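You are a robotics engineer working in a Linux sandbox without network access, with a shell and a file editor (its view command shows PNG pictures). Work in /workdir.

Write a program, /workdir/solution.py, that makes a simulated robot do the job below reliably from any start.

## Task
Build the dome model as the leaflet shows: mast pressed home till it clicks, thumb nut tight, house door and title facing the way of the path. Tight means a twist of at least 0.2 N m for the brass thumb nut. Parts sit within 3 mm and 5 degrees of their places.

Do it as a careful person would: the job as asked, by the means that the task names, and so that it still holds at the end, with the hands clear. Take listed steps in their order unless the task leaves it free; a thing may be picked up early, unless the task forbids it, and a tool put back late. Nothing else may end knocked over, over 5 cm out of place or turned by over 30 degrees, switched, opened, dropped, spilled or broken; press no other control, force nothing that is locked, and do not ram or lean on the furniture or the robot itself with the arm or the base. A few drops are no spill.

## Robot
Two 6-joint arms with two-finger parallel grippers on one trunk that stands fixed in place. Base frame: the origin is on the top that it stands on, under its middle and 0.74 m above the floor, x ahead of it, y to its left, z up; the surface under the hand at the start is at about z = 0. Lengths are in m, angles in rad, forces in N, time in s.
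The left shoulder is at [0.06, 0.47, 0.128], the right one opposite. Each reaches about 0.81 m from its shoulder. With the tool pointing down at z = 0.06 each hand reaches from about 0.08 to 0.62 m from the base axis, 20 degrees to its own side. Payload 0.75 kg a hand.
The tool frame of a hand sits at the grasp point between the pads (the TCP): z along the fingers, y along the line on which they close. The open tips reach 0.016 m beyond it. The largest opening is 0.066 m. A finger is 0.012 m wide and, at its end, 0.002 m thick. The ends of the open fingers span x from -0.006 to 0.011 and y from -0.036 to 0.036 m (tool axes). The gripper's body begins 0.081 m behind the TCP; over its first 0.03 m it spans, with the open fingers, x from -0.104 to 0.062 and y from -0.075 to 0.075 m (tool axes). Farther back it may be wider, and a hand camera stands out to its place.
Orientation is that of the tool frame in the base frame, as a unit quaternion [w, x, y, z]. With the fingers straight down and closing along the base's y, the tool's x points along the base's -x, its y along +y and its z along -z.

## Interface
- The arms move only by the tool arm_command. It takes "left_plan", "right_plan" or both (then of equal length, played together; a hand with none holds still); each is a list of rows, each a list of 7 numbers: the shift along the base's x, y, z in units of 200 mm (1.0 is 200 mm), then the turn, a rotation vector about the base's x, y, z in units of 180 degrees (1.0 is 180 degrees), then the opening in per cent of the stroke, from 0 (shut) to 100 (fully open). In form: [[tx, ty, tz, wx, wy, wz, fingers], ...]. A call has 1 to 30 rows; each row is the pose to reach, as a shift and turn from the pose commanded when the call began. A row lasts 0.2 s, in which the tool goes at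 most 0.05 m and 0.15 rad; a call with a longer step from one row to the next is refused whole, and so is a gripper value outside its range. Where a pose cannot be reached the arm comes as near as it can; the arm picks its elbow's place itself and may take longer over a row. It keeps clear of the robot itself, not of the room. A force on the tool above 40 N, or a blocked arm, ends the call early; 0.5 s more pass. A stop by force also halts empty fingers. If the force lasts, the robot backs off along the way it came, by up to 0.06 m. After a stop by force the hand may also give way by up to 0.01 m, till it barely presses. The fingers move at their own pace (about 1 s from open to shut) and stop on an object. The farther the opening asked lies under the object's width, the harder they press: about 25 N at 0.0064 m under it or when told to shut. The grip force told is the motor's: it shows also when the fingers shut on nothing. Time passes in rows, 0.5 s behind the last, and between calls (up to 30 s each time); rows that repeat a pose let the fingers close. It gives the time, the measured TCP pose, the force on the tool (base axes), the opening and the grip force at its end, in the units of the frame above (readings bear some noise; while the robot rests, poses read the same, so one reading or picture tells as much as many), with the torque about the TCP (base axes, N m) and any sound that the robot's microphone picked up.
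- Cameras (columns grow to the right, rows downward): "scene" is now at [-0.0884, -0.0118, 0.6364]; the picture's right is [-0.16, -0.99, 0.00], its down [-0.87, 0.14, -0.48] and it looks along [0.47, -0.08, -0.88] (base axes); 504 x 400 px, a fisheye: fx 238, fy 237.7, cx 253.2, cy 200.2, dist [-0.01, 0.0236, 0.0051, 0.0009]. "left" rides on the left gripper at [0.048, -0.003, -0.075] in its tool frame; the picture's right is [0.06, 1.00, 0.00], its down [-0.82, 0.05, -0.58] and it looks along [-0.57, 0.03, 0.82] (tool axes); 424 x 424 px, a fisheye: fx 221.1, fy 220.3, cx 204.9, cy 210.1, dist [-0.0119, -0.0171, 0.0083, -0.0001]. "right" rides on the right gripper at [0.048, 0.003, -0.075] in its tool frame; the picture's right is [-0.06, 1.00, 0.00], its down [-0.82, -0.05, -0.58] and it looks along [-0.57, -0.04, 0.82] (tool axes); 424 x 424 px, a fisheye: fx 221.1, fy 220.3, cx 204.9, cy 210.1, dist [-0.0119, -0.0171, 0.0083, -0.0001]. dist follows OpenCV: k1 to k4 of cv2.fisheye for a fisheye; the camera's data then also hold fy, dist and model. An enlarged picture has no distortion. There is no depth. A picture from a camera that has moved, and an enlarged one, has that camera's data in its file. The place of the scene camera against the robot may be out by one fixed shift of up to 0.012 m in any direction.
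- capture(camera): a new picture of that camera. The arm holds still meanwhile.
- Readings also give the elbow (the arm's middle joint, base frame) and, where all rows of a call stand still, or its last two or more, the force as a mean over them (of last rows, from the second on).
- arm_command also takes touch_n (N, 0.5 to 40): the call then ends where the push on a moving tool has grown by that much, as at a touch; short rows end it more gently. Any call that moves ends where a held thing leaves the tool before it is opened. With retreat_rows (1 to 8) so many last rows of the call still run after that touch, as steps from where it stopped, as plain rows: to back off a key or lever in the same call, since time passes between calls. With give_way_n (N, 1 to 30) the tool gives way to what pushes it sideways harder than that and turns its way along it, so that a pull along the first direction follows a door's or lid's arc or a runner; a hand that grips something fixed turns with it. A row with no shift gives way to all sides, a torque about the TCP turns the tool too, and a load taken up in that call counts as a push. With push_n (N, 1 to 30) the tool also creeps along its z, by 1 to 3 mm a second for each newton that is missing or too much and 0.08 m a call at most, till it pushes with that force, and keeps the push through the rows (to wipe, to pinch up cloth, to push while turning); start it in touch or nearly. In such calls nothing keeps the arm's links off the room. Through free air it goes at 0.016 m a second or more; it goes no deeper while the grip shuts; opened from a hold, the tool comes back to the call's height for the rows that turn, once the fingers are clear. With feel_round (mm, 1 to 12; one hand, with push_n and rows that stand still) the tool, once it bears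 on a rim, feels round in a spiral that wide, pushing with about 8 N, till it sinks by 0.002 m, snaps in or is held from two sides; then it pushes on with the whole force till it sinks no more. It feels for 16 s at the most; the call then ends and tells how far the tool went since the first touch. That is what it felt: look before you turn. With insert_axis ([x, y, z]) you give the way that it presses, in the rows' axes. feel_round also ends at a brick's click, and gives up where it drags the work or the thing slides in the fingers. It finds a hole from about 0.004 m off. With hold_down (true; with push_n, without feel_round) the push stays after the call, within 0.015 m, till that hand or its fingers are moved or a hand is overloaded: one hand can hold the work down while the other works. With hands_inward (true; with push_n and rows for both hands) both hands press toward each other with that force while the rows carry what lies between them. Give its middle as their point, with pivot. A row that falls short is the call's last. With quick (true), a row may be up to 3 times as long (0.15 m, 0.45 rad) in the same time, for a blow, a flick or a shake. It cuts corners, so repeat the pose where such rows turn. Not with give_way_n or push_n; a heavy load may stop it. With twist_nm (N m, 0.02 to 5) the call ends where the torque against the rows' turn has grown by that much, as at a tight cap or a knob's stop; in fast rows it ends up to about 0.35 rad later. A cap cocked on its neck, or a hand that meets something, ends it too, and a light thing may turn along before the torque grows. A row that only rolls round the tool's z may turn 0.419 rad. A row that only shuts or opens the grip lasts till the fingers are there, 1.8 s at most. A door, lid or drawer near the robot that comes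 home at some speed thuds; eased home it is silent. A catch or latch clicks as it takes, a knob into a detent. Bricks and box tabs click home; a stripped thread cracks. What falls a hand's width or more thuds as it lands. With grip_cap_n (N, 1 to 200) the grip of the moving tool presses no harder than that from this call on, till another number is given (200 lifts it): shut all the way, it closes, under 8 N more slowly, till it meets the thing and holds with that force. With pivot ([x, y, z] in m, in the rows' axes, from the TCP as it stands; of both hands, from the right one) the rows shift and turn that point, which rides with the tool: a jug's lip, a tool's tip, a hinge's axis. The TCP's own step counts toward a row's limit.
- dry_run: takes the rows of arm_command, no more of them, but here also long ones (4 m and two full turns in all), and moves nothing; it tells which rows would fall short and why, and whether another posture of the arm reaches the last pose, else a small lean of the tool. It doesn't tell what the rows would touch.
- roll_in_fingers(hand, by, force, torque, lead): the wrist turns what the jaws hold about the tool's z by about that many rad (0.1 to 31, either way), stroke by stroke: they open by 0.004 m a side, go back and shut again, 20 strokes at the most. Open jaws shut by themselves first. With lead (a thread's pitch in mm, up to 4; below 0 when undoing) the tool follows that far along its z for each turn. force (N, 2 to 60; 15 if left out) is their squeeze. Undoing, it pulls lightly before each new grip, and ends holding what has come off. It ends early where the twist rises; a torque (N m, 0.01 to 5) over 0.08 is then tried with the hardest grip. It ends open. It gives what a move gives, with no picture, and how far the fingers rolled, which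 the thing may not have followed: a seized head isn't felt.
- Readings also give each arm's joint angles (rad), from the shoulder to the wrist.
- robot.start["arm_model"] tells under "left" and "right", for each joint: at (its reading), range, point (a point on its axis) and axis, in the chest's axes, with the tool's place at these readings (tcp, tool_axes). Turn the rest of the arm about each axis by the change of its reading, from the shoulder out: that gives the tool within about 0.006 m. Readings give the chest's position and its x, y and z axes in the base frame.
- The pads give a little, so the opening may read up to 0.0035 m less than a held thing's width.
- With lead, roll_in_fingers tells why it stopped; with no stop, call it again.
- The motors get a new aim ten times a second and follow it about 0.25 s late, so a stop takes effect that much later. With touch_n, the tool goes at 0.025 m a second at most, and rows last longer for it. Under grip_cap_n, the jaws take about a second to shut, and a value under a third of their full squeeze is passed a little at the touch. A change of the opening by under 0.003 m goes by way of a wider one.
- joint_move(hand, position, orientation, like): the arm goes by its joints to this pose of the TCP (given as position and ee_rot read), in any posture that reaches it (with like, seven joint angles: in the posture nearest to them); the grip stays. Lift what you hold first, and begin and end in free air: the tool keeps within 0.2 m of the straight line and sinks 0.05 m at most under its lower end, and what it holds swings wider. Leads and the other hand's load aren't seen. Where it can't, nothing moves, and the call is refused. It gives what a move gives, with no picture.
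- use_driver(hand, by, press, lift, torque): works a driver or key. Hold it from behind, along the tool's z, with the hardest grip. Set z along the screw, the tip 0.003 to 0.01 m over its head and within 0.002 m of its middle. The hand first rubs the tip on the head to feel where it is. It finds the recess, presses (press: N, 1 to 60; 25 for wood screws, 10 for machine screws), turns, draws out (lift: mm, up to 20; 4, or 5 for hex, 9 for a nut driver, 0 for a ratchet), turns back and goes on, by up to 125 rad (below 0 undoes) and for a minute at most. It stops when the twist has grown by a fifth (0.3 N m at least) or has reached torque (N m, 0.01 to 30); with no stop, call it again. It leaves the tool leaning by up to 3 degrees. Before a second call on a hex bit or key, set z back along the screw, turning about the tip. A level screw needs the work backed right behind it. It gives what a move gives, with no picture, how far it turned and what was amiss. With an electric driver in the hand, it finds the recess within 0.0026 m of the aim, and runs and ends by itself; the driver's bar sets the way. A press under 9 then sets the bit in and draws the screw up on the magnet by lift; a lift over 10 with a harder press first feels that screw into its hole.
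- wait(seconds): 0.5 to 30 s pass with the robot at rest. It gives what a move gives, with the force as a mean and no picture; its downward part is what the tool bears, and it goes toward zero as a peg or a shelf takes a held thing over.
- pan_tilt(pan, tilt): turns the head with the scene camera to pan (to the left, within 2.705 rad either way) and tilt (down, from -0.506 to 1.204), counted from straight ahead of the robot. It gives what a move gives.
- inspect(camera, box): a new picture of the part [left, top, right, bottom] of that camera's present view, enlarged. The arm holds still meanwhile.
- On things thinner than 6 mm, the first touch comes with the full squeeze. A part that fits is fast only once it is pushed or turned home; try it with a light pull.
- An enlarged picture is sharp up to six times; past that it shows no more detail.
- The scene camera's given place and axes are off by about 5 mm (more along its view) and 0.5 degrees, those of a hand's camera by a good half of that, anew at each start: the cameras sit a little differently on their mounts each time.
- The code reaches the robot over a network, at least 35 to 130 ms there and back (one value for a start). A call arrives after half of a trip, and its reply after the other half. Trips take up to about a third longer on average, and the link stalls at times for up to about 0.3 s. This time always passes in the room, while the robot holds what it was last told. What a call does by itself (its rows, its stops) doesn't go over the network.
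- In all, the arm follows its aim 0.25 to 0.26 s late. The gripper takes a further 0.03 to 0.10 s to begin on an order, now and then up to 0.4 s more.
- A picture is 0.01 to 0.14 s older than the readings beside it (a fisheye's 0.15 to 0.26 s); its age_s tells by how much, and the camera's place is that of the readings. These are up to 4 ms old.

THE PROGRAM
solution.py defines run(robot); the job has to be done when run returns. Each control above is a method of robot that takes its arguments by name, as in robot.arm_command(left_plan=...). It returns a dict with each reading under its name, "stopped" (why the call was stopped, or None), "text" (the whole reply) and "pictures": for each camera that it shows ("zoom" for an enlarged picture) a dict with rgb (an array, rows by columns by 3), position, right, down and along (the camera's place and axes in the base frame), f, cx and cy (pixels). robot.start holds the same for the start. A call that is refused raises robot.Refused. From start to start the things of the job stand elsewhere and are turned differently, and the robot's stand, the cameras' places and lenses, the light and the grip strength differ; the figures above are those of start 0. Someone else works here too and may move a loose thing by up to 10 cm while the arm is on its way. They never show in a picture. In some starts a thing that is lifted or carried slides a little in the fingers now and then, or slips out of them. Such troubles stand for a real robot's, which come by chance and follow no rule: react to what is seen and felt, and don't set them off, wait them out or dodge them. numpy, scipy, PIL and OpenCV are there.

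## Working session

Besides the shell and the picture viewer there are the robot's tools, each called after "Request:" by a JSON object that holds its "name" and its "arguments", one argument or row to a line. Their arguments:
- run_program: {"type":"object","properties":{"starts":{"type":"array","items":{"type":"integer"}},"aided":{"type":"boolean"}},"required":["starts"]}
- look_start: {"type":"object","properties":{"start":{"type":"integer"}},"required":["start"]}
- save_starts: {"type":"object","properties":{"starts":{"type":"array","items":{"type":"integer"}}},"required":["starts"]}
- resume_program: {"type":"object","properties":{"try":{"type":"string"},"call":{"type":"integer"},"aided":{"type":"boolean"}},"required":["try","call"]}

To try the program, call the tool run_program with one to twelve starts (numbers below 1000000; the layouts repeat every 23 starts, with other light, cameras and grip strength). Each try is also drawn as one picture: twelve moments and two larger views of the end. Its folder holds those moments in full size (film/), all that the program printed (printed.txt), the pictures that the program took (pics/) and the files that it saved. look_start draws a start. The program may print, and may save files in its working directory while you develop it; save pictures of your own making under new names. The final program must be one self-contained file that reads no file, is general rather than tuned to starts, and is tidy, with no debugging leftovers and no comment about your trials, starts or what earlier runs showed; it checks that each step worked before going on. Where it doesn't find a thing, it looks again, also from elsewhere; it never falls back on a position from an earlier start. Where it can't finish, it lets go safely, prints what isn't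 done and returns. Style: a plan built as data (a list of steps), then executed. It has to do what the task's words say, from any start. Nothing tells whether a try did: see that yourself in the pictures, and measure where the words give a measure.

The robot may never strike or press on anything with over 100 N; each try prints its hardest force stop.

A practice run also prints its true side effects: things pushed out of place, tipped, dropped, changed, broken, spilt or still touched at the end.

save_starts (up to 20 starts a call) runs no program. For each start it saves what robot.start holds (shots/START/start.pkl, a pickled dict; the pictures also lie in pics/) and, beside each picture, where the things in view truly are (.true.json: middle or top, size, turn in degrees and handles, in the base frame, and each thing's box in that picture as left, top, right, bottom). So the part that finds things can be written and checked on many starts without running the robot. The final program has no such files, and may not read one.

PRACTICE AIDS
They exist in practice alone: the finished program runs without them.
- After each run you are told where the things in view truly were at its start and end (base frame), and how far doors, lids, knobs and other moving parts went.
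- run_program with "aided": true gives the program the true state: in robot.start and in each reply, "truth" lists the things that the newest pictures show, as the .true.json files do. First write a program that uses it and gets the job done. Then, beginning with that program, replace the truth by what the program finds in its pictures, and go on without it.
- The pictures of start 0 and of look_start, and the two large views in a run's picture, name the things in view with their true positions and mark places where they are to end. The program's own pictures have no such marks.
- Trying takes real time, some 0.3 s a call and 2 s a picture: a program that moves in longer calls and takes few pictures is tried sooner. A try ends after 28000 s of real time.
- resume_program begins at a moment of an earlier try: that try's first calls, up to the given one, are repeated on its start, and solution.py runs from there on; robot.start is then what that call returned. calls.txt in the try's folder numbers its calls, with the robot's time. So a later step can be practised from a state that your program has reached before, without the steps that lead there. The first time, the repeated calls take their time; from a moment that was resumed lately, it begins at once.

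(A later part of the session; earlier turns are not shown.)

```bash
cd /workdir; cat src/50_rig.py src/60_plan.py
```

```text
# ---------------------------------------------------------------- what is where

ON_TABLE, ROUGHLY = spread(1.5, 0.15, 0.04, 0.4), spread(6, 1.2, 1, 5)
LOOSE, SEATED, FAST = spread(2.5, 1.5, 1.5, 4), spread(0.7, 1.5, 1.5, 2.5), spread(0.1, 0.1, 0.15, 0.2)
IN_FINGERS = np.diag([2.5 * MM, 0.4 * MM, 2.5 * MM, 1.2 * DEG, 4 * DEG, 1.1 * DEG]) ** 2
STANDS = {BOARD: 20 * MM, RACK: 9 * MM, HOLDER: 9 * MM}
Sighting = collections.namedtuple("Sighting", "merit support score T")


class Thing(Body):
    """A body of a known kind; known tells whether it has been found, fast whether it can no longer be lifted."""

    def __init__(self, name, kind, T=None, parent=None):
        super().__init__(name, kind.shape, T, parent)
        self.kind, self.known, self.fast = kind, False, False

    @property
    def middle(self):
        return apply(self.world, self.kind.middle)

    def loosely(self, cov):
        """The covariance in its own axes of a spread that is meant about its middle, in upright axes."""
        return spread_about(pose(self.world[:3, :3].T, self.kind.middle), cov)

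    def settle(self):
        """Lays a loose thing level where it is nearly so, and keeps it out of the table."""
        for up in (self.T[:3, :3] @ rest[2, :3] for rest in self.kind.rests):
            if angle_between(up, UP) < 5 * DEG:
                self.T = pose(swing(up, UP) @ self.T[:3, :3], self.middle) @ shift(*-self.kind.middle)
        self.T = shift(z=max(0, -apply(self.T, self.shape.points)[:, 2].min())) @ self.T


class Rig:
    """The robot, and what its cameras have told of the things round it."""

    def __init__(self, robot, things):
        self.robot, self.things = robot, things
        self.heard, self.views = [], []
        self.arms = [Arm(self, side) for side in ("left", "right")]
        self.camera = Camera(self, "scene")
        self.stand = Body("robot", Shape(stand_faces([arm.link.shoulder for arm in self.arms])))
        for arm in self.arms:
            self.true_up_camera(arm)

    def call(self, name, **arguments):
        try:
            reply = getattr(self.robot, name)(**arguments)
        except self.robot.Refused as refusal:
            raise Trouble(f"{name} was refused: {refusal}") from refusal
        self.heard += [str(reply["heard"])] if reply.get("heard") else []
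        if "left_position" in reply:
            for arm in self.arms:
                arm.read(reply)
        return reply

    def other(self, arm):
        return self.arms[arm is self.arms[0]]

    def holder_of(self, thing):
        return next((arm for arm in self.arms if arm.held is thing), None)

    def known(self):
        return [thing for thing in self.things if thing.known]

    def riders(self, thing):
        """The things that stand in or on this one."""
        return [other for other in self.things if thing in other.chain()[1:]]

    def scene(self):
        return self.known() + [body for arm in self.arms for body in (arm.hand, *arm.fingers.values())]

    def slack(self, thing):
        """How far a thing may be from where it was last seen."""
        if thing.kind in STANDS:
            return ON_TABLE
        if self.holder_of(thing):
            return spread_about(inv(thing.T) @ shift(*PAD), IN_FINGERS)
        return FAST if thing.fast and thing.kind is MAST else SEATED if thing.parent else thing.loosely(LOOSE)

    def fit(self, views, wanted, free, needed, least=0.4, **options):
        """A fit that is kept only where it bears out the needed bodies; the hands that took part learn from it."""
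        arms = [arm for arm in self.arms if any(arm.hand in body.chain() for body in wanted + [v.eye for v in views])]
        free = {**{arm.hand: arm.doubt() for arm in arms}, **free}
        before = [body.T for body in free]
        fit = Fit(views, wanted, free, self.scene(), **options)
        missed = [body for body in needed if fit.support(body) < least]
        trace_fit(self, fit, views, before, missed)
        if missed:
            for body, T in zip(free, before):
                body.T = T
        else:
            for arm in arms:
                arm.learn(fit.doubt(arm.hand))
        return missed

    def look(self, arm, needed, focus, also=()):
        """Looks with all three cameras and sets the poses right; it is trouble if a needed thing is not there."""
        views = [arm.camera.whole(), self.camera.close_up(focus), self.other(arm).camera.close_up(focus)]
        self.views = views = [view for view in views if view]
        stands = [thing for thing in self.known() if thing.kind in STANDS and norm(thing.at - focus.mean(0)) < 0.35]
        wanted = list(dict.fromkeys([*needed, *also, *stands]))
        free = {thing: self.slack(thing) for thing in wanted}
        missed = (self.fit(views, wanted, free, needed, reaches=(14, 7, 4))
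                  and self.fit(views, wanted, {thing: 6 * cov for thing, cov in free.items()}, needed, reaches=(36, 12, 4), tries=20))
        if missed == [arm.held]:
            believed = arm.held.T
            self.find_in_fingers(arm.held)
            missed = self.fit(views, wanted, free, needed, 0.5, reaches=(14, 7, 4))
            arm.held.T = believed if missed else arm.held.T
        if missed:
            raise Trouble(f"the {missed[0].name} is not where it was")
        if needed[0].kind in FRONTS and self.is_reversed(needed[0]):
            needed[0].T = needed[0].T @ turn_z(np.pi)
            raise Trouble(f"the {needed[0].name} faces the other way")

    def tones_on(self, view, T, points):
        """The tones that the view shows at points of a wall which faces toward -y at this pose, if it shows them."""
        to_eye = inv(view.eye.world)
        tris = np.concatenate([apply(to_eye @ body.world, body.shape.tris) for body in self.scene() if body is not view.eye.parent])
        points = apply(to_eye @ T, points)
        pixels, free = view.project(points), first_hits(tris, unit(points))[0] > np.linalg.norm(points, axis=1) - 1.5 * MM
        shown = view.inside(pixels) & free & (unit(points) @ (to_eye @ T)[:3, 1] > 0.25)
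        return tone(view.colours(pixels[shown])) if shown.mean() > 0.5 else None

    def is_reversed(self, thing):
        """Whether the newest views show the thing's front where its back should be, or the other way round."""
        (*patches, judge), votes = FRONTS[thing.kind], 0
        for view, (turn, sign) in itertools.product(self.views, ((0, 1), (np.pi, -1))):
            tones = [self.tones_on(view, thing.world @ turn_z(turn), patch) for patch in patches]
            if all(patch is not None for patch in tones):
                votes += sign * judge(*tones)
        return votes < 0

    def find_in_fingers(self, part):
        """Tries in the newest views whether a held part has swung or slid between the pads."""
        def tried(T):
            part.T = T
            fit = Fit(self.views, [part], {part: self.slack(part)}, self.scene(), (14, 7, 4))
            return fit.support(part) ** 2 * fit.hit.sum(), part.T

        poses = [shift(*PAD + slid * UP) @ turn_y(angle * DEG) @ shift(*-PAD) @ part.T
                 for angle in range(-90, 91, 15) for slid in (0, 8 * MM)]
        part.T = max(map(tried, poses), key=FIRST)[1]

    def still_there(self, thing):
        """Checks with the scene camera that a thing is about where it was."""
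        group, close = [thing] + self.riders(thing), self.camera.close_up(ball(thing.middle, 1.3 * thing.kind.radius))
        slack = self.slack(thing) if thing.parent else thing.loosely(4 * ON_TABLE if thing.kind in STANDS else ROUGHLY)
        return close and not self.fit([close], group, {thing: slack}, [thing], 0.6, reaches=(16, 8, 4))

    def true_up_camera(self, arm):
        """Finds how a hand's camera sits on its mount, from the fingers in its picture."""
        eye, tips = arm.camera.eye, Body("fingertips", T=shift(z=16 * MM), parent=arm.hand)
        eye.attach(tips)
        Fit([arm.camera.lens], list(arm.fingers.values()), {tips: spread(3, 3, 0.8, 0.8)}, reaches=(20, 10, 5, 3), tries=12)
        eye.attach(arm.hand)

    def true_up_scene(self, board):
        """Sets the scene camera's pose so that the board lies flat on the table."""
        corners = apply(board.world, rectangle(130, 110, 0) * MM)
        views = [self.camera.close_up(ball(corner, 0.1)) for corner in corners]
        if self.fit(views, [board], {board: ROUGHLY}, [board], reaches=(12, 6, 3)):
            raise Trouble("the board is not seen clearly")
        flat = shift(*board.at[:2], STANDS[BOARD]) @ turn_z(heading(board.T[:, 0]))
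        self.camera.eye.T, board.T = flat @ inv(board.T) @ self.camera.eye.T, flat

    def level_at(self, point, thing):
        for stand in self.known():
            if stand.kind in STANDS and thing.kind not in STANDS:
                local, points = apply(inv(stand.world), point), stand.shape.points
                if (local > points.min(0))[:2].all() and (local < points.max(0))[:2].all():
                    return STANDS[stand.kind]
        return 0.0

    def covers(self, thing):
        """The triangles of known things in front of which the thing can hardly show."""
        covers = [np.zeros((0, 3, 3))]
        for other in self.known():
            tris = apply(other.world, other.shape.tris)
            behind = thing.kind not in STANDS and (other.kind in STANDS or other.kind is LEAFLET)
            covers.append(tris[tris[..., 2].mean(1) > 0.7 * thing.kind.height + 0.02] if behind else tris)
        return np.concatenate(covers)

    def sightings(self, thing, camera, view, doubt):
        """Searches the camera's whole view for the thing, and tries the likeliest places close up, one by one."""
        kind, group = thing.kind, [thing] + self.riders(thing)
        balance, covers = white_balance(view), self.covers(thing)

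        def fitted(close, score, T):
            thing.attach(None, T)
            fit = Fit([close], group, {thing: thing.loosely(doubt)}, self.scene(), (20, 8, 4))
            support = fit.hit.sum() / (len(fit.hit) + 8)
            return Sighting(support + 0.7 * score, support, score, thing.T)

        search = Search(view, balance, group, covers)
        rough = [max((found[0] for found in search.guesses(spot, self.level_at(spot, thing))), key=FIRST)
                 for spot in search.spots(7)]
        for _, T in sorted(rough, key=FIRST, reverse=True)[:4]:
            spot = apply(T, kind.middle)
            close = camera.close_up(ball(spot, 1.4 * kind.radius))
            if close:
                search = Search(close, balance * exposure(view, close), group, covers)
                best = max((fitted(close, *guess) for found in search.guesses(spot, self.level_at(spot, thing))
                            for guess in distinct(found, 6 // len(kind.rests))), key=FIRST)
                beside = [best.T @ shift(y=side * 34 * MM) for side in (1, -1) if kind is RACK]
                yield max([best] + [fitted(close, best.score, T) for T in beside], key=FIRST)

    def find(self, thing, camera, view, doubt=ROUGHLY):
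        """Sets the thing, with what stands in it, where the camera shows it; tells whether it does."""
        group, parent, best = [thing] + self.riders(thing), thing.parent, Sighting(0, 0, 0, thing.world)
        for member in group:
            member.known = False
        for seen in self.sightings(thing, camera, view, doubt):
            trace("find", thing.name, thing.middle / MM, round(heading(seen.T[:, 0]) / DEG), seen.T[2, :3], f'{seen.support:.2f}/{seen.score:.2f}')
            if seen.support > 0.55 and seen.score > 0.2:
                best = max(best, seen, key=FIRST)
            if best.merit > 1.1:
                break
        thing.attach(None if best.merit else parent, best.T)
        for member in group:
            member.known = best.merit > 0
        return thing.known


def distinct(found, count):
    """The first few of these scored poses that are turned differently."""
    kept = []
    for score, T in found:
        if len(kept) < count and all(norm(rotvec(inv(T) @ other)) > 0.3 for _, other in kept):
            kept.append((score, T))
    return kept


# ---------------------------------------------------------------- choosing grasps and ways

Grasp = collections.namedtuple("Grasp", "T width cost")
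Place = collections.namedtuple("Place", "base T")

TIP_CLOUD = FINGERS[1].cloud(4 * MM)[FINGERS[1].cloud(4 * MM)[:, 2] > -35 * MM]
KNUCKLE_CLOUD = FINGERS[1].cloud(9 * MM)[FINGERS[1].cloud(9 * MM)[:, 2] <= -35 * MM]
JOINT_RANGE = np.array([(-2.6, 2.6), (-1.7, 1.12), (0.6, 2.95), (-2.2, 2.2), (0.3, 2.07), (-2.9, 2.9)])
JOINT_EASE = np.array([(-2.0, 2.0), (-1.5, 0.95), (0.85, 2.7), (-1.2, 1.2), (0.6, 1.95), (-2.6, 2.6)])
PALM_CORNERS = PALM.points[PALM.points[:, 2] > -0.15]
STAND_OFF, TOUCHING, ROOMY = 60 * MM, 1.5 * MM, 25 * MM


def spare_for(width):
    """The opening with which the fingers come to a thing of this width."""
    return min(STROKE, 1.15 * width + 14 * MM)


def hand_clouds(gap):
    """Points on the fingertips and on the rest of a hand, in the tool's axes."""
    tips, knuckles = (np.vstack([(points + (0, gap / 2, 0)) * (1, side, 1) for side in (1, -1)])
                      for points in (TIP_CLOUD, KNUCKLE_CLOUD))
    return tips, np.vstack([knuckles, PALM.cloud(14 * MM)])


def limb_cloud(arm, q):
    """Points on the forearm and the upper half of the upper arm."""
    joints = arm.link.frames(q + arm.errors[3:9])[1] + arm.errors[:3]
    ends = ((joints[1] + joints[2]) / 2, joints[2]), (joints[2], joints[4])
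    return np.vstack([np.linspace(a, b, 12) + side for a, b in ends for side in ball(0, 0.035)])


def strain(arm, poses):
    """How awkward each of these poses is for the arm; infinite where it is out of reach."""
    q = arm.angles_for(poses)
    wrist = poses[..., :3, :3] @ arm.link.wrist + poses[..., :3, 3] - arm.link.shoulder
    fine = ((q > JOINT_RANGE[:, 0]) & (q < JOINT_RANGE[:, 1])).all(-1) & (np.linalg.norm(wrist[..., :2], axis=-1) > 0.11)
    beyond = (q - np.clip(q, *JOINT_EASE.T)) / np.abs(JOINT_RANGE - JOINT_EASE).min(1)
    return np.where(fine, (beyond ** 2).sum(-1) + 0.02 * q[..., 5] ** 2, np.inf)


def body_cost(arm, hand, rise):
    """The cost of a pose near the robot's post or the arm's own foot, where the robot keeps its distance."""
    poses = [shift(z=rise) @ hand, hand @ shift(z=-STAND_OFF), hand]
    points = np.vstack([apply(T, np.vstack(hand_clouds(STROKE))) for T in poses])
    for centre, wary in ((arm.link.shoulder, 0.16), (np.zeros(3), 0.09)):
        if np.linalg.norm((points - centre)[:, :2], axis=1).min() < wary:
            inward = unit((centre - hand[:3, 3]) * (1, 1, 0))
            barred = arm.barred(poses + [shift(*inward * step * MM) @ hand for step in (6, 12, 18)])
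            return np.inf if any(barred[:-2]) else barred[-2] + 0.5 * barred[-1]
    return 0.0


@functools.cache
def grasps_of(kind):
    """The tool's poses on a part, but for those that its likenesses add."""
    grasps, room, tips = [], Room([kind.shape.cloud(2 * MM)], floor=False), np.array([(-2, 0, 16), (8, 0, 16)]) * MM
    for rank, (point, axis, width) in enumerate(kind.pinches):
        straight = unit(cross(axis, cross(axis, UP)))
        for angle in (0, *(side * a for a in (10, 20, 30, 45, 60, 75, 90, 110, 135) for side in (1, -1))):
            z = rot(axis * angle * DEG) @ straight
            for y in (axis, -axis):
                T = pose(np.c_[cross(y, z), y, z], point) @ shift(*-PAD * (kind is not NUT, 1, 1))
                for rest in kind.rests:
                    down = -(rest @ T)[2, 2]
                    if down > 0.45 and abs((rest @ T)[2, 1]) < 0.2:
                        T = T @ shift(z=min(0, apply(rest @ T, tips)[:, 2].min() - 1.3 * MM) / down)
                if all(room.round_hand(T @ shift(z=-back), spare_for(width)) > 2 * MM for back in (0, 0.015, 0.03)):
                    grasps.append(Grasp(T, width, 0.25 * rank + 0.4 * (kind is RIB and T[0, 0] < 0)))
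    return grasps


class Room:
    """Things to keep clear of, as points on their surfaces."""

    def __init__(self, clouds, floor=True):
        self.tree, self.floor = cKDTree(np.vstack(clouds), balanced_tree=False, compact_nodes=False), floor

    def round(self, points, most=ROOMY):
        """How near these points come to anything, up to most."""
        nearest = min(most, self.tree.query(points, distance_upper_bound=most)[0].min())
        return min(nearest, points[:, 2].min() + TOUCHING) if self.floor else nearest

    def round_hand(self, T, gap, most=10 * MM):
        tips, bulk = hand_clouds(gap)
        return min(self.round(apply(T, tips), most), self.round(apply(T, bulk), most + 8 * MM) - 8 * MM)

    def round_arm(self, arm, q, gap, most=10 * MM):
        limbs = self.round(limb_cloud(arm, q), most + 15 * MM) - 15 * MM
        return min(limbs, self.round_hand(arm.pose_at(q), gap, most))

    def round_load(self, arm, q):
        """The room round the arm at these joint angles and round what it holds."""
        if not arm.held:
            return self.round_arm(arm, q, max(arm.gap, arm.opening), ROOMY)
        load = apply(arm.pose_at(q) @ arm.held.T, arm.held.shape.cloud(5 * MM))
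        return min(self.round_arm(arm, q, arm.gap, ROOMY), self.round(load))


def room_of(rig, without=None, arms=()):
    """The known things, the low clutter in line with the leaflet, the robot's stand and these arms."""
    clouds = [apply(thing.world, thing.shape.cloud()) for thing in rig.known() if thing is not without]
    clouds.append(rig.stand.shape.cloud(8 * MM))
    for leaflet in (thing for thing in rig.known() if thing.kind is LEAFLET):
        clouds.append(apply(leaflet.world, np.mgrid[0.06:0.2:0.01, -0.55:0.55:0.01, 0.04:0.041].reshape(3, -1).T))
    if not all(thing.known for thing in rig.things if thing.kind in STANDS):
        clouds.append(np.mgrid[0.1:0.7:0.01, -0.6:0.6:0.01, 0.15:0.151].reshape(3, -1).T)
    for arm in arms:
        clouds += [apply(arm.hand.T, np.vstack(hand_clouds(arm.gap))), limb_cloud(arm, arm.q)]
    return Room(clouds)


def way_to(rig, arm, goal):
    """Joint angles through which the arm and its load get to the goal with room to spare."""
    room, end, rng = room_of(rig, arm.held, [rig.other(arm)]), arm.angles_for(goal), np.random.default_rng(0)
    if np.isnan(end).any():
        raise Trouble(f"the {arm.side} arm cannot reach")
    ends = [(arm.pose_at(q)[:3, 3], 0.75 * room.round_load(arm, q) - MM) for q in (arm.q, end)]
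    low, high = np.minimum.reduce([arm.q, end, JOINT_EASE[:, 0]]), np.maximum.reduce([arm.q, end, JOINT_EASE[:, 1]])

    def is_clear(q):
        at = arm.pose_at(q)[:3, 3]
        return room.round_load(arm, q) >= min(0.95 * ROOMY, *(least + 0.2 * norm(at - place) for place, least in ends))

    back = np.array([0, -1, 0, 0, 1, 0])
    for attempt in range(400):
        if attempt < 36:
            lifts = 0.1 * np.array(sorted(itertools.product(range(6), repeat=2), key=sum)[attempt])
            vias = [q + lift * back for q, lift in zip((arm.q, end), lifts) if lift]
        else:
            vias = [q + rng.uniform(0, 0.6) * back + rng.normal(size=6) * attempt / 800 for q in (arm.q, end)]
        corners = [arm.q, *(np.clip(q, low, high) for q in vias), end]
        checks = arm.sweep(corners, 0.015, 0.08)
        if all(is_clear(checks[i]) for i in rng.permutation(len(checks))):
            return arm.sweep(corners)
    raise Trouble(f"no clear way for the {arm.side} arm")


def world_of(place):
    return place.T if place.base is None else place.base.world @ place.T


class Route:
    """The cheapest way of taking a part to its seat; where no one grasp will do, it is set down in between.

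    sockets are other places in which the part may stand for a while; shunned lists poses at which an arm has failed.
    """

    def __init__(self, rig, part, seat, sockets=(), shunned=()):
        self.rig, self.part, self.shunned, self.room = rig, part, shunned, room_of(rig, part)
        self.likes = np.array(part.kind.likes)
        self.places, self.sockets = [Place(part.parent, part.T), seat], list(sockets)

    def rise(self, place):
        """How far the part has to go up from this place to be free of everything."""
        points, heights = apply(world_of(place), self.part.shape.cloud(5 * MM)), np.arange(0.03, 0.16, 0.01)
        return next((z for z in heights if self.room.round(points + z * UP) > 0.7 * ROOMY), heights[-1])

    def table_places(self, rests):
        """Free places on the table between the arms, for these ways of resting."""
        kind, spots = self.part.kind, []
        grid = np.mgrid[0.06:0.52:0.02, -0.3:0.31:0.02, 0.015:0.016].reshape(3, -1).T
        free = self.room.tree.query(grid)[0] - kind.radius
        far = np.max([np.linalg.norm(grid - arm.link.shoulder, axis=1) for arm in self.rig.arms], axis=0)
        for i in np.argsort(far - 3 * np.minimum(free, 0.04)):
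            if free[i] > 0.012 and len(spots) < 10 and all(norm(grid[i] - spot) > 0.07 for spot in spots):
                spots.append(grid[i])
        return [Place(None, shift(*spot[:2]) @ turn_z(yaw) @ rest)
                for rest in rests for spot in spots for yaw in kind.yaws(rest, 30)]

    def reach_costs(self, place, holds):
        """For each hold and likeness, the cost of the hand's pose at this place, as far as the arm alone goes."""
        rise, costs = self.rise(place) if place.base else 0.04, []
        for arm, group in itertools.groupby(holds, key=lambda hold: hold[0]):
            hands = world_of(place) @ self.likes @ np.array([grasp.T for _, grasp in group])[:, None]
            fine = (hands[..., 2, 2] < 0) & ((hands[..., 2, :3] @ PALM_CORNERS.T).min(-1) + hands[..., 2, 3] > 0.012)
            if self.part.kind is NUT and place.base:
                fine &= hands[..., 2, 2] < -0.995
            for T in (T for other, T in self.shunned if other is arm):
                fine &= np.abs((hands - T)[..., :3, :] * (1, 1, 1, 20)).max((-1, -2)) > 0.3
            cost, hands = np.full(fine.shape, np.inf), hands[fine]
            cost[fine] = strain(arm, np.array([hands, hands @ shift(z=-STAND_OFF), shift(z=rise) @ hands])).max(0)
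            cost[fine] += (np.arccos(np.minimum(-hands[:, 2, 2], 1)) / (55 * DEG)) ** 2
            costs.append(cost)
        return np.concatenate(costs), rise

    def room_cost(self, arm, hand, width, rise):
        """The cost of what is near as the open hand comes to this pose and goes straight up from it."""
        least = self.room.round_arm(arm, arm.angles_for(hand), spare_for(width))
        for T in [hand @ shift(z=-STAND_OFF * k / 3) for k in (1, 2, 3)] + [shift(z=z) @ hand for z in (0.015, rise / 2, rise)]:
            if least < TOUCHING:
                return np.inf
            least = min(least, self.room.round_hand(T, spare_for(width)))
        return 1.5 * (1 - least / (10 * MM)) ** 2 + body_cost(arm, hand, rise) if least >= TOUCHING else np.inf

    def search(self, places, holds, held):
        """The cost of the best route, and its steps as indices of place, hold and likeness."""
        costs, rises = zip(*(self.reach_costs(place, holds) for place in places))
        costs, checked = np.array(costs), set()
        if held:
            costs[0], costs[0, -1, 0] = np.inf, 0
            checked.add((0, len(holds) - 1, 0))
        tolls = np.array([0, 0] + [2 + (place.base is None) for place in places[2:]])
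        own, best = np.array([grasp.cost for _, grasp in holds]), costs.min(2)
        while True:
            total, steps = cheapest(best, own, tolls)
            steps = [(p, h, int(costs[p, h].argmin())) for p, h in steps]
            if checked.issuperset(steps):
                return total, steps
            for p, h, k in set(steps) - checked:
                arm, grasp = holds[h]
                costs[p, h, k] += self.room_cost(arm, world_of(places[p]) @ self.likes[k] @ grasp.T, grasp.width, rises[p])
                best[p, h] = costs[p, h].min()
            checked.update(steps)

    def next_leg(self):
        """The arm and its grasp, the place that it should bring the part to, and the part's likeness there."""
        holder = self.rig.holder_of(self.part)
        holds = [(arm, grasp) for arm in self.rig.arms for grasp in grasps_of(self.part.kind)]
        if holder:
            holds.append((holder, holder.grasp._replace(T=inv(self.part.T), cost=0)))
        places, rests = self.places, self.part.kind.rests
        total, steps = self.search(places, holds, holder)
        for too_dear, sockets, ways in ((4, self.sockets, rests[:1]), (9, [], rests[1:])):
            if total > too_dear:
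                places = places + sockets + self.table_places(ways)
                total, steps = self.search(places, holds, holder)
        if total == np.inf:
            raise Trouble(f"no grasp takes the {self.part.name} to its place")
        (_, h, first), (p, _, second) = steps[:2]
        arm, grasp = holds[h]
        trace("plan", self.part.name, round(total, 2), [(p, holds[h][0].side[0], h, round(angle_between((world_of(places[p]) @ self.likes[k] @ holds[h][1].T)[:3, 2], -UP) / DEG)) for p, h, k in steps])
        return arm, grasp._replace(T=self.likes[first] @ grasp.T), places[p], self.likes[second] @ inv(self.likes[first])


def cheapest(costs, own, tolls):
    """The cheapest chain of holds from place 0 to place 1: its cost and its pairs of place and hold.

    costs has a row for each place and a column for each hold; own is each hold's cost and tolls each place's.
    """
    reach, trail, totals = np.where(np.arange(len(costs)) == 0, 0, np.inf), [], []
    for _ in range(3):
        taking = reach[:, None] + costs
        leaving = taking.min(0) + own + costs
        reach = leaving.min(1) + tolls
        trail.append((taking.argmin(0), leaving.argmin(1)))
        totals.append(reach[1])
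    steps, place = [], 1
    for taken_at, left_by in trail[int(np.argmin(totals))::-1] if min(totals) < np.inf else ():
        hold = int(left_by[place])
        steps[:0] = [(int(taken_at[hold]), hold), (place, hold)]
        place = steps[0][0]
    return min(totals), steps
```

```bash
cd /workdir; cat src/70_work.py src/80_steps.py dev/debug.py dev/e6.py dev/mk.sh
```

```text
# ---------------------------------------------------------------- the work

NEAR_ENOUGH, STRAIGHT_ENOUGH, TIGHT, TRIES = 3 * MM, 5 * DEG, 0.2, 7
LEAD, SPIN = MM / (2 * np.pi), 2.7

# For the left hand: position, heading and lean of the poses from which its camera looks; the first is its rest.
LOOKOUTS = [((0.33, 0.4, 0.28), -95, 35), ((0.42, 0.3, 0.27), -30, 10), ((0.22, 0.28, 0.27), -120, 10),
            ((0.38, 0.1, 0.28), -45, 22), ((0.25, 0.08, 0.3), -140, 10)]


def mm(x=0.0, y=0.0, z=0.0):
    return shift(x * MM, y * MM, z * MM)


def lookout(arm, index):
    (x, y, z), facing, lean = LOOKOUTS[index]
    side = np.sign(arm.link.shoulder[1])
    return shift(x, side * y, z) @ turn_z(side * facing * DEG) @ turn_y((180 - lean) * DEG)


class Builder:
    """The skills that the steps of the plan are made of."""

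    def __init__(self, robot):
        self.board, rack, holder = Thing("board", BOARD), Thing("rack", RACK), Thing("holder", HOLDER)
        things = [self.board, Thing("leaflet", LEAFLET), rack, holder,
                  Thing("mast", MAST, parent=holder), Thing("title", TITLE, mm(*HOLDER_TITLE_AT), holder),
                  *(Thing(f"rib {k + 1}", RIB, mm(0, y), rack) for k, y in enumerate(RACK_ROW)),
                  Thing("ring", RING), Thing("house", HOUSE), Thing("hub", HUB), Thing("disc", DISC), Thing("nut", NUT),
                  Thing("red tree", RED_TREE), Thing("green tree 1", GREEN_TREE), Thing("green tree 2", GREEN_TREE)]
        self.things, self.rig = {thing.name: thing for thing in things}, Rig(robot, things)
        self.surveyed, self.tried, self.came_from = False, [], {}

    # moving through free air

    def travel(self, arm, goal):
        path = way_to(self.rig, arm, goal)
        arm.forget_play()
        arm.follow(path, rest=2)

    def park(self, arm):
        """Takes the hand to the side, from where its camera watches the board."""
        if norm(gap_between(arm.hand.T, lookout(arm, 0))[:3]) > 0.06:
            arm.opening = 0.0 if arm.held else STROKE
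            self.travel(arm, lookout(arm, 0))
        if arm.adrift:
            arm.anchor()

    def back_off(self, arm):
        """Gets a hand clear of the work after some trouble."""
        if arm.held and arm.has_lost_hold():
            arm.held.attach(None)
            arm.held.known, arm.held = False, None
        if room_of(self.rig, arm.held).round_load(arm, arm.q) < 0.7 * ROOMY:
            if arm.held:
                arm.withdraw(0.045 * UP, -UP)
            else:
                arm.open_to(max(arm.opening, arm.gap + 14 * MM))
                arm.withdraw(-0.045 * arm.hand.T[:3, 2], -UP)

    # finding things

    def survey(self):
        """Finds everything with the scene camera, and sets all three cameras right against the board."""
        rig = self.rig
        for arm in rig.arms:
            self.park(arm)
        view = rig.camera.whole()
        if not rig.find(self.board, rig.camera, view, spread(15, 15, 1, 6)):
            raise Trouble("the board is not in view")
        rig.true_up_scene(self.board)
        for thing in rig.things[1:]:
            if thing.parent is None:
                rig.find(thing, rig.camera, view)
        stands = [thing for thing in rig.known() if thing.kind in STANDS]
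        for arm in rig.arms:
            if rig.fit([arm.camera.whole()], stands, {}, [self.board], reaches=(44, 16, 6, 3), tries=40):
                raise Trouble(f"the {arm.side} camera does not find the board")
        self.surveyed = True

    def look_round(self, part):
        """With the arms out of the way, finds again what is no longer where it was; the part is checked as well."""
        rig = self.rig
        for arm in rig.arms:
            self.park(arm)
        things = [thing for thing in rig.things if thing.parent is None or thing is part]
        things = [thing for thing in things if not (thing.fast or rig.holder_of(thing))]
        view = rig.camera.whole()
        for stands in (True, False):
            lost = [thing for thing in things if (thing.kind in STANDS) == stands and not (thing.known and rig.still_there(thing))]
            for thing in lost:
                thing.known = False
            for thing in lost:
                if not rig.find(thing, rig.camera, view):
                    thing.known = bool(thing.parent) and thing.parent.known

    def hunt(self, thing):
        """Looks for a thing that the scene camera does not show, with the hands' cameras, from several places."""
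        rig = self.rig
        for index, arm in itertools.product(range(len(LOOKOUTS)), rig.arms):
            if index and (arm.held or strain(arm, lookout(arm, index)) == np.inf):
                continue
            self.park(rig.other(arm))
            self.travel(arm, lookout(arm, index))
            view, stands = arm.camera.whole(), [stand for stand in rig.known() if stand.kind in STANDS]
            rig.fit([view], stands, {}, [], reaches=(24, 10, 4))
            if rig.find(thing, arm.camera, view):
                return
        raise Trouble(f"the {thing.name} is nowhere to be seen")

    # picking up

    def close_in(self, part, arm, grasp):
        """Brings the open hand from its stand-off to the part, guided by the cameras, and shuts it."""
        def goal(back):
            return part.world @ grasp.T @ shift(z=-back)

        def look():
            focus = np.vstack([ball(apply(goal(0), PAD), 0.045), ball(part.middle, min(part.kind.radius, 0.05))])
            self.rig.look(arm, [part], focus)

        look()
        arm.move(goal(0.034), rest=2)
        look()
        arm.line_up(goal(0.02), [PAD], goal(0)[:3, 2], 1.2 * MM, 2 * DEG)
        arm.creep(goal(0), [PAD], goal(0)[:3, 2])
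        trace("near", part.name, gap_between(goal(0), arm.hand.T) / U)
        arm.grip(part, grasp)

    def take(self, part, arm, grasp):
        self.tried.append((arm, part.world @ grasp.T))
        self.park(self.rig.other(arm))
        arm.opening = spare_for(grasp.width)
        self.travel(arm, part.world @ grasp.T @ shift(z=-STAND_OFF))
        self.close_in(part, arm, grasp)
        self.tried.pop()

    def pick_up(self, part, route):
        arm, grasp, *_ = route.next_leg()
        rise = route.rise(route.places[0])
        self.take(part, arm, grasp)
        now = inv(arm.hand.T) @ part.world @ grasp.T @ shift(*PAD)
        centred = pose(swing(now[:3, 1], Y) @ now[:3, :3], now[:3, 3] * (1, 0, 1))
        self.came_from[part], arm.held = Place(part.parent, part.T), part
        part.parent, part.T = arm.hand, centred @ inv(grasp.T @ shift(*PAD))
        arm.withdraw(rise * UP, arm.hand.T[:3, 2])

    # putting in

    def put(self, part, route):
        """Carries the held part to the next place of its route and lowers it there; returns that place."""
        arm, _, place, like = route.next_leg()
        kind, way = part.kind, -place.base.world[:3, 2] if place.base else -UP
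        entry, needed = (kind.entry, [part, place.base]) if place.base else (0, [part])

        def goal(up):
            return shift(*-way * up) @ world_of(place) @ like @ inv(part.T)

        def look():
            focus = np.vstack([ball(point, 0.03) for point in (*apply(world_of(place), kind.marks), part.middle)])
            if arm.has_lost_hold():
                raise Trouble(f"the {part.name} has slipped from the fingers")
            self.rig.look(arm, needed, focus)

        self.tried.append((arm, goal(0)))
        self.park(self.rig.other(arm))
        self.travel(arm, goal(max(route.rise(place), entry + 0.025)))
        if arm.adrift:
            arm.anchor()
        look()
        for attempt in range(3):
            arm.move(goal(entry + 16 * MM), rest=2)
            look()
            marks = apply(inv(goal(0)) @ world_of(place), kind.marks)
            arm.line_up(goal(entry + 6 * MM), marks, way, kind.play if place.base else 3 * MM)
            self.rig.heard.clear()
            height = arm.creep(goal(0), marks, way, 4 * MM)
            look()
            off, turn = kind.misfit(inv(world_of(place)) @ part.world)
            trace("lowered", part.name, round(height / MM, 1), np.r_[off / MM, turn / DEG])
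            if not place.base or off[2] < kind.drive + 2.5 * MM and norm(off[:2]) < 4 * MM:
                self.tried.pop()
                return place
            arm.withdraw(-way * (entry - height + 20 * MM), way)
        raise Trouble(f"the {part.name} does not go in")

    def let_go(self, arm, place):
        part = arm.held
        if part:
            arm.slide(3 * MM * UP)
            part.attach(place.base, world_of(place) if part.fast else None)
            arm.held = None
        arm.open_to(min(spare_for(arm.grasp.width), arm.gap + 14 * MM))
        arm.withdraw(-STAND_OFF * arm.hand.T[:3, 2], -UP)

    def press_home(self, arm, place):
        mast = self.things["mast"]
        for _ in range(12):
            mast.fast = mast.fast or any(word in sound for sound in self.rig.heard for word in ("snap", "click"))
            if mast.fast:
                return self.let_go(arm, place)
            arm.slide(-3 * MM * UP)
        raise Trouble("the mast has not clicked")

    def height_of(self, nut, arm, place):
        self.rig.look(arm, [nut, place.base], ball(nut.middle, 0.04))
        off, turn = NUT.misfit(inv(world_of(place)) @ nut.world)
        trace("nut", np.r_[off / MM, turn / DEG], "hand", (inv(world_of(place)) @ arm.hand.T)[:3, 3] / MM)
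        return off[2]

    def grip_again(self, nut, arm, place):
        """Lets go of the nut, rolls back and grips it anew; returns the twist that the joint takes by itself."""
        arm.open_to(arm.grasp.width + 12 * MM)
        arm.roll(-SPIN - 0.15 - arm.q[5])
        idle = arm.roll(0.25)
        self.height_of(nut, arm, place)
        now, seat = inv(world_of(place)) @ arm.hand.T, inv(world_of(place)) @ nut.world
        upright = pose(swing(now[:3, 2], -UP) @ now[:3, :3], UP * (seat[2, 3] + NUT.pinches[0][0][2] + PAD[2]))
        if norm((now - upright)[:2, 3]) > 2 * MM or abs((now - upright)[2, 3]) > 2.5 * MM:
            arm.withdraw(0.034 * UP, -UP)
            self.close_in(nut, arm, arm.grasp._replace(T=inv(seat) @ upright))
        else:
            arm.grip(nut, arm.grasp)
        return idle

    def wring(self, arm, height, idle):
        """One stroke on the nut, in small steps near its seat; returns the most twist that the fingers gave it."""
        twists = [0.0]
        while arm.q[5] < SPIN - 0.1 and sum(twist > TIGHT / 2 for twist in twists) < 7:
            free = height > 0.7 * MM and twists[-1] < TIGHT / 2
            angle = min(1.2 if free else 0.12, SPIN - arm.q[5])
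            twists.append(abs(arm.roll(angle, angle * LEAD) - idle))
            height -= angle * LEAD
        trace("wring", round(idle, 2), np.array(twists) * 100)
        return max(twists)

    def screw_down(self, arm, place):
        """Turns the nut stroke by stroke, watching it sink, till it has stood a tight twist three times."""
        nut, tight = self.things["nut"], 0
        nut.attach(place.base)
        arm.held, nut.fast, start = None, True, self.height_of(nut, arm, place)
        idle = arm.roll(0.12)
        for stroke in range(20):
            height = self.height_of(nut, arm, place)
            if stroke > 3 and height > max(start, NUT.drive) - 1.2 * MM:
                nut.fast = False
                raise Trouble("the nut does not catch the thread")
            tight += self.wring(arm, height, idle) > 1.05 * TIGHT and height < 2 * MM
            if tight == 3:
                return self.let_go(arm, place)
            idle = self.grip_again(nut, arm, place)
        raise Trouble("the nut does not get tight")

    def check(self, part, place, arm):
        """Looks at the part that the hand has just left; returns whether it sits at the place."""
        self.rig.look(arm, [part], ball(part.middle, part.kind.radius + 0.015), [place.base] * bool(place.base))
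        off, turn = part.kind.misfit(inv(world_of(place)) @ part.world)
        trace("check", part.name, np.r_[off / MM, turn / DEG])
        return norm(off) < NEAR_ENOUGH and turn < STRAIGHT_ENOUGH

    # whole steps

    def places_for(self, step):
        """The step's free seats, the one that is farthest for the nearer arm first, and its waiting places."""
        part, base = self.things[step.part], self.things[step.base]
        taken = [thing.at for thing in self.rig.riders(base) if thing.kind is part.kind and thing is not part]
        free = [Place(base, T) for T in step.seats if all(norm((base.world @ T)[:3, 3] - at) > 0.02 for at in taken)]
        shoulder = min((arm.link.shoulder for arm in self.rig.arms), key=lambda point: norm(point - part.at))
        return sorted(free, key=lambda place: -norm(world_of(place)[:3, 3] - shoulder)) + [Place(base, T) for T in step.waits]

    def fit_part(self, step, shunned):
        """Takes the step's part to its seat, by way of other places where one grasp will not do."""
        part = self.things[step.part]
        for thing in (self.things[step.base], part):
            if not thing.known:
                self.hunt(thing.chain()[-1])
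        seat, *sockets = self.places_for(step)
        for _ in range(5):
            if part.parent is None:
                part.settle()
            back = [self.came_from[part]] if self.rig.holder_of(part) else []
            route = Route(self.rig, part, seat, sockets + back, shunned)
            if part.fast:
                (arm, grasp, *_), place = route.next_leg(), seat
                self.take(part, arm, grasp)
            else:
                if not self.rig.holder_of(part):
                    self.pick_up(part, route)
                arm, place = self.rig.holder_of(part), self.put(part, route)
            (step.finish if place is seat else Builder.let_go)(self, arm, place)
            if self.check(part, place, arm) and place is seat:
                return
        raise Trouble(f"the {part.name} does not sit in its place")

    def carry_out(self, step):
        """Does one step, looking afresh after each trouble; returns the last trouble if the step stays undone."""
        self.tried.clear()
        for attempt in range(TRIES):
            try:
                for arm in self.rig.arms * bool(attempt):
                    self.back_off(arm)
                if not self.surveyed:
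                    self.survey()
                elif attempt:
                    self.look_round(self.things[step.part])
                return self.fit_part(step, self.tried[1:] if attempt < TRIES - 2 else [])
            except Trouble as trouble:
                trace("TROUBLE", trouble)
                reason = trouble
        return reason

    def clear_hands(self):
        """Puts back whatever is still held and takes both hands away from the work."""
        for arm in self.rig.arms:
            with contextlib.suppress(Trouble):
                self.back_off(arm)
                if arm.held:
                    self.let_go(arm, self.put(arm.held, Route(self.rig, arm.held, self.came_from[arm.held])))
            with contextlib.suppress(Trouble):
                self.park(arm)


# ---------------------------------------------------------------- the plan, in the leaflet's order

# seats: where on its base the part may end; waits: other sockets in which it may stand on its way there.
Step = collections.namedtuple("Step", "part base seats finish waits", defaults=[Builder.let_go, ()])

PLAN = [
    Step("house", "board", [mm(*HOUSE_AT)]),
    Step("mast", "board", [mm()], Builder.press_home),
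    Step("hub", "mast", [mm(z=112.8)]),
    *(Step(f"rib {k + 1}", "board", [turn_z(angle * DEG) @ mm(RIB_RADIUS) for angle in RIB_ANGLES]) for k in range(8)),
    Step("disc", "mast", [mm(z=131.4)]),
    Step("nut", "mast", [mm(z=138.6)], Builder.screw_down),
    Step("ring", "board", [mm(z=100.4)]),
    Step("title", "board", [mm(*TITLE_AT)]),
    Step("red tree", "board", [mm(*RED_TREE_AT)], waits=[mm(*place) for place in GREEN_TREES_AT]),
    *(Step(f"green tree {k}", "board", [mm(*place) for place in GREEN_TREES_AT]) for k in (1, 2)),
]


def build(builder):
    for done, step in enumerate(PLAN):
        trouble = builder.carry_out(step)
        if trouble:
            print(f"Stopped: {trouble}. Not done: {', '.join(step.part for step in PLAN[done:])}.")
            break
    else:
        print("The dome model is built.")
    builder.clear_hands()


import pickle, time, traceback
U=np.array([MM]*3+[DEG]*3); np.set_printoptions(precision=1,suppress=True,linewidth=200,sign=' ')
class Tap:
    """logs calls; keeps last reading"""
    me=None
    def __init__(s,robot): s._r=robot; s.start=robot.start; s.Refused=robot.Refused; s.n=0; s.log=[]; s.last=robot.start; s.fits=[]; Tap.me=s; s.t0=time.time(); s.out=open('trace.txt','w')
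    def __getattr__(s,name):
        def f(**k):
            r=getattr(s._r,name)(**k); s.n+=1
            if 'left_position' in r: s.last=r
            for p in (r.get('pictures') or {}).values(): p['rgb']=np.ascontiguousarray(p['rgb']); PICN[p['rgb'].ctypes.data]=s.n
            odd=[l for l in r['text'].split('\n') if not l.startswith(('left_','right_','time:','chest','head pan','left joints','right joints'))] if 'left_position' in r else []
            if odd: trace('   >>',name,' | '.join(odd)[:400])
            s.log.append((s.n,name,k,{a:b for a,b in r.items() if a!='pictures'}))
            return r
        return f
    def save(s,x=None): pickle.dump((s.log,s.fits,x),open('log.pkl','wb')); pickle.dump(s.start,open('start.pkl','wb'))
PICN={}
def trace(*a):
    t=Tap.me
    print(f'[{t.n} {t.last["time"]:.0f}s]' if t else '',*a,file=t.out if t else None,flush=True)
def trace_fit(rig,fit,views,before,missed):
    ns=[PICN.get(v.rgb.ctypes.data,0) for v in views]
    trace('  fit',ns,'MISSED' if missed else '',' '.join(f'{b.name}:{fit.support(b):.2f}' for b in fit.wanted),'|',' '.join(f'{b.name}{np.round(six_of(inv(T)@b.T)/U,1)}'.replace('  ',' ') for T,b in zip(before,fit.free) if (getattr(b,"kind",None) not in (RACK,HOLDER))))
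    if Tap.me: Tap.me.fits.append(dict(ns=ns,eyes=[v.eye.world for v in views],wanted=[b.name for b in fit.wanted],poses={b.name:b.world for b in rig.known()},parents={b.name:(b.parent and b.parent.name,b.fast) for b in rig.things},scene_eye=rig.camera.eye.T,covs=[a.cov.copy() for a in rig.arms],grasps=[a.grasp and tuple(a.grasp) for a in rig.arms],hands=[(a.hand.T,a.gap,a.errors.copy(),a.q) for a in rig.arms],free={b.name:T for b,T in zip(fit.free,before)}))
def guarded(robot,f):
    t=Tap(robot); b=Builder(t)
    try: f(b)
    except Exception: traceback.print_exc(file=t.out); print(traceback.format_exc().strip().split('\n')[-1])
    trace('real',round(time.time()-t.t0),'cpu',round(time.process_time())); t.save({n:(x.world,x.known) for n,x in b.things.items()})

def run(robot):
    guarded(robot,build)
#!/bin/bash
# usage: mk.sh file...   (src modules below 90 + debug + given dev files)
cd /workdir; cat src/[0-8]*.py dev/debug.py "$@" > solution.py; python -m py_compile solution.py && wc -l solution.py
```

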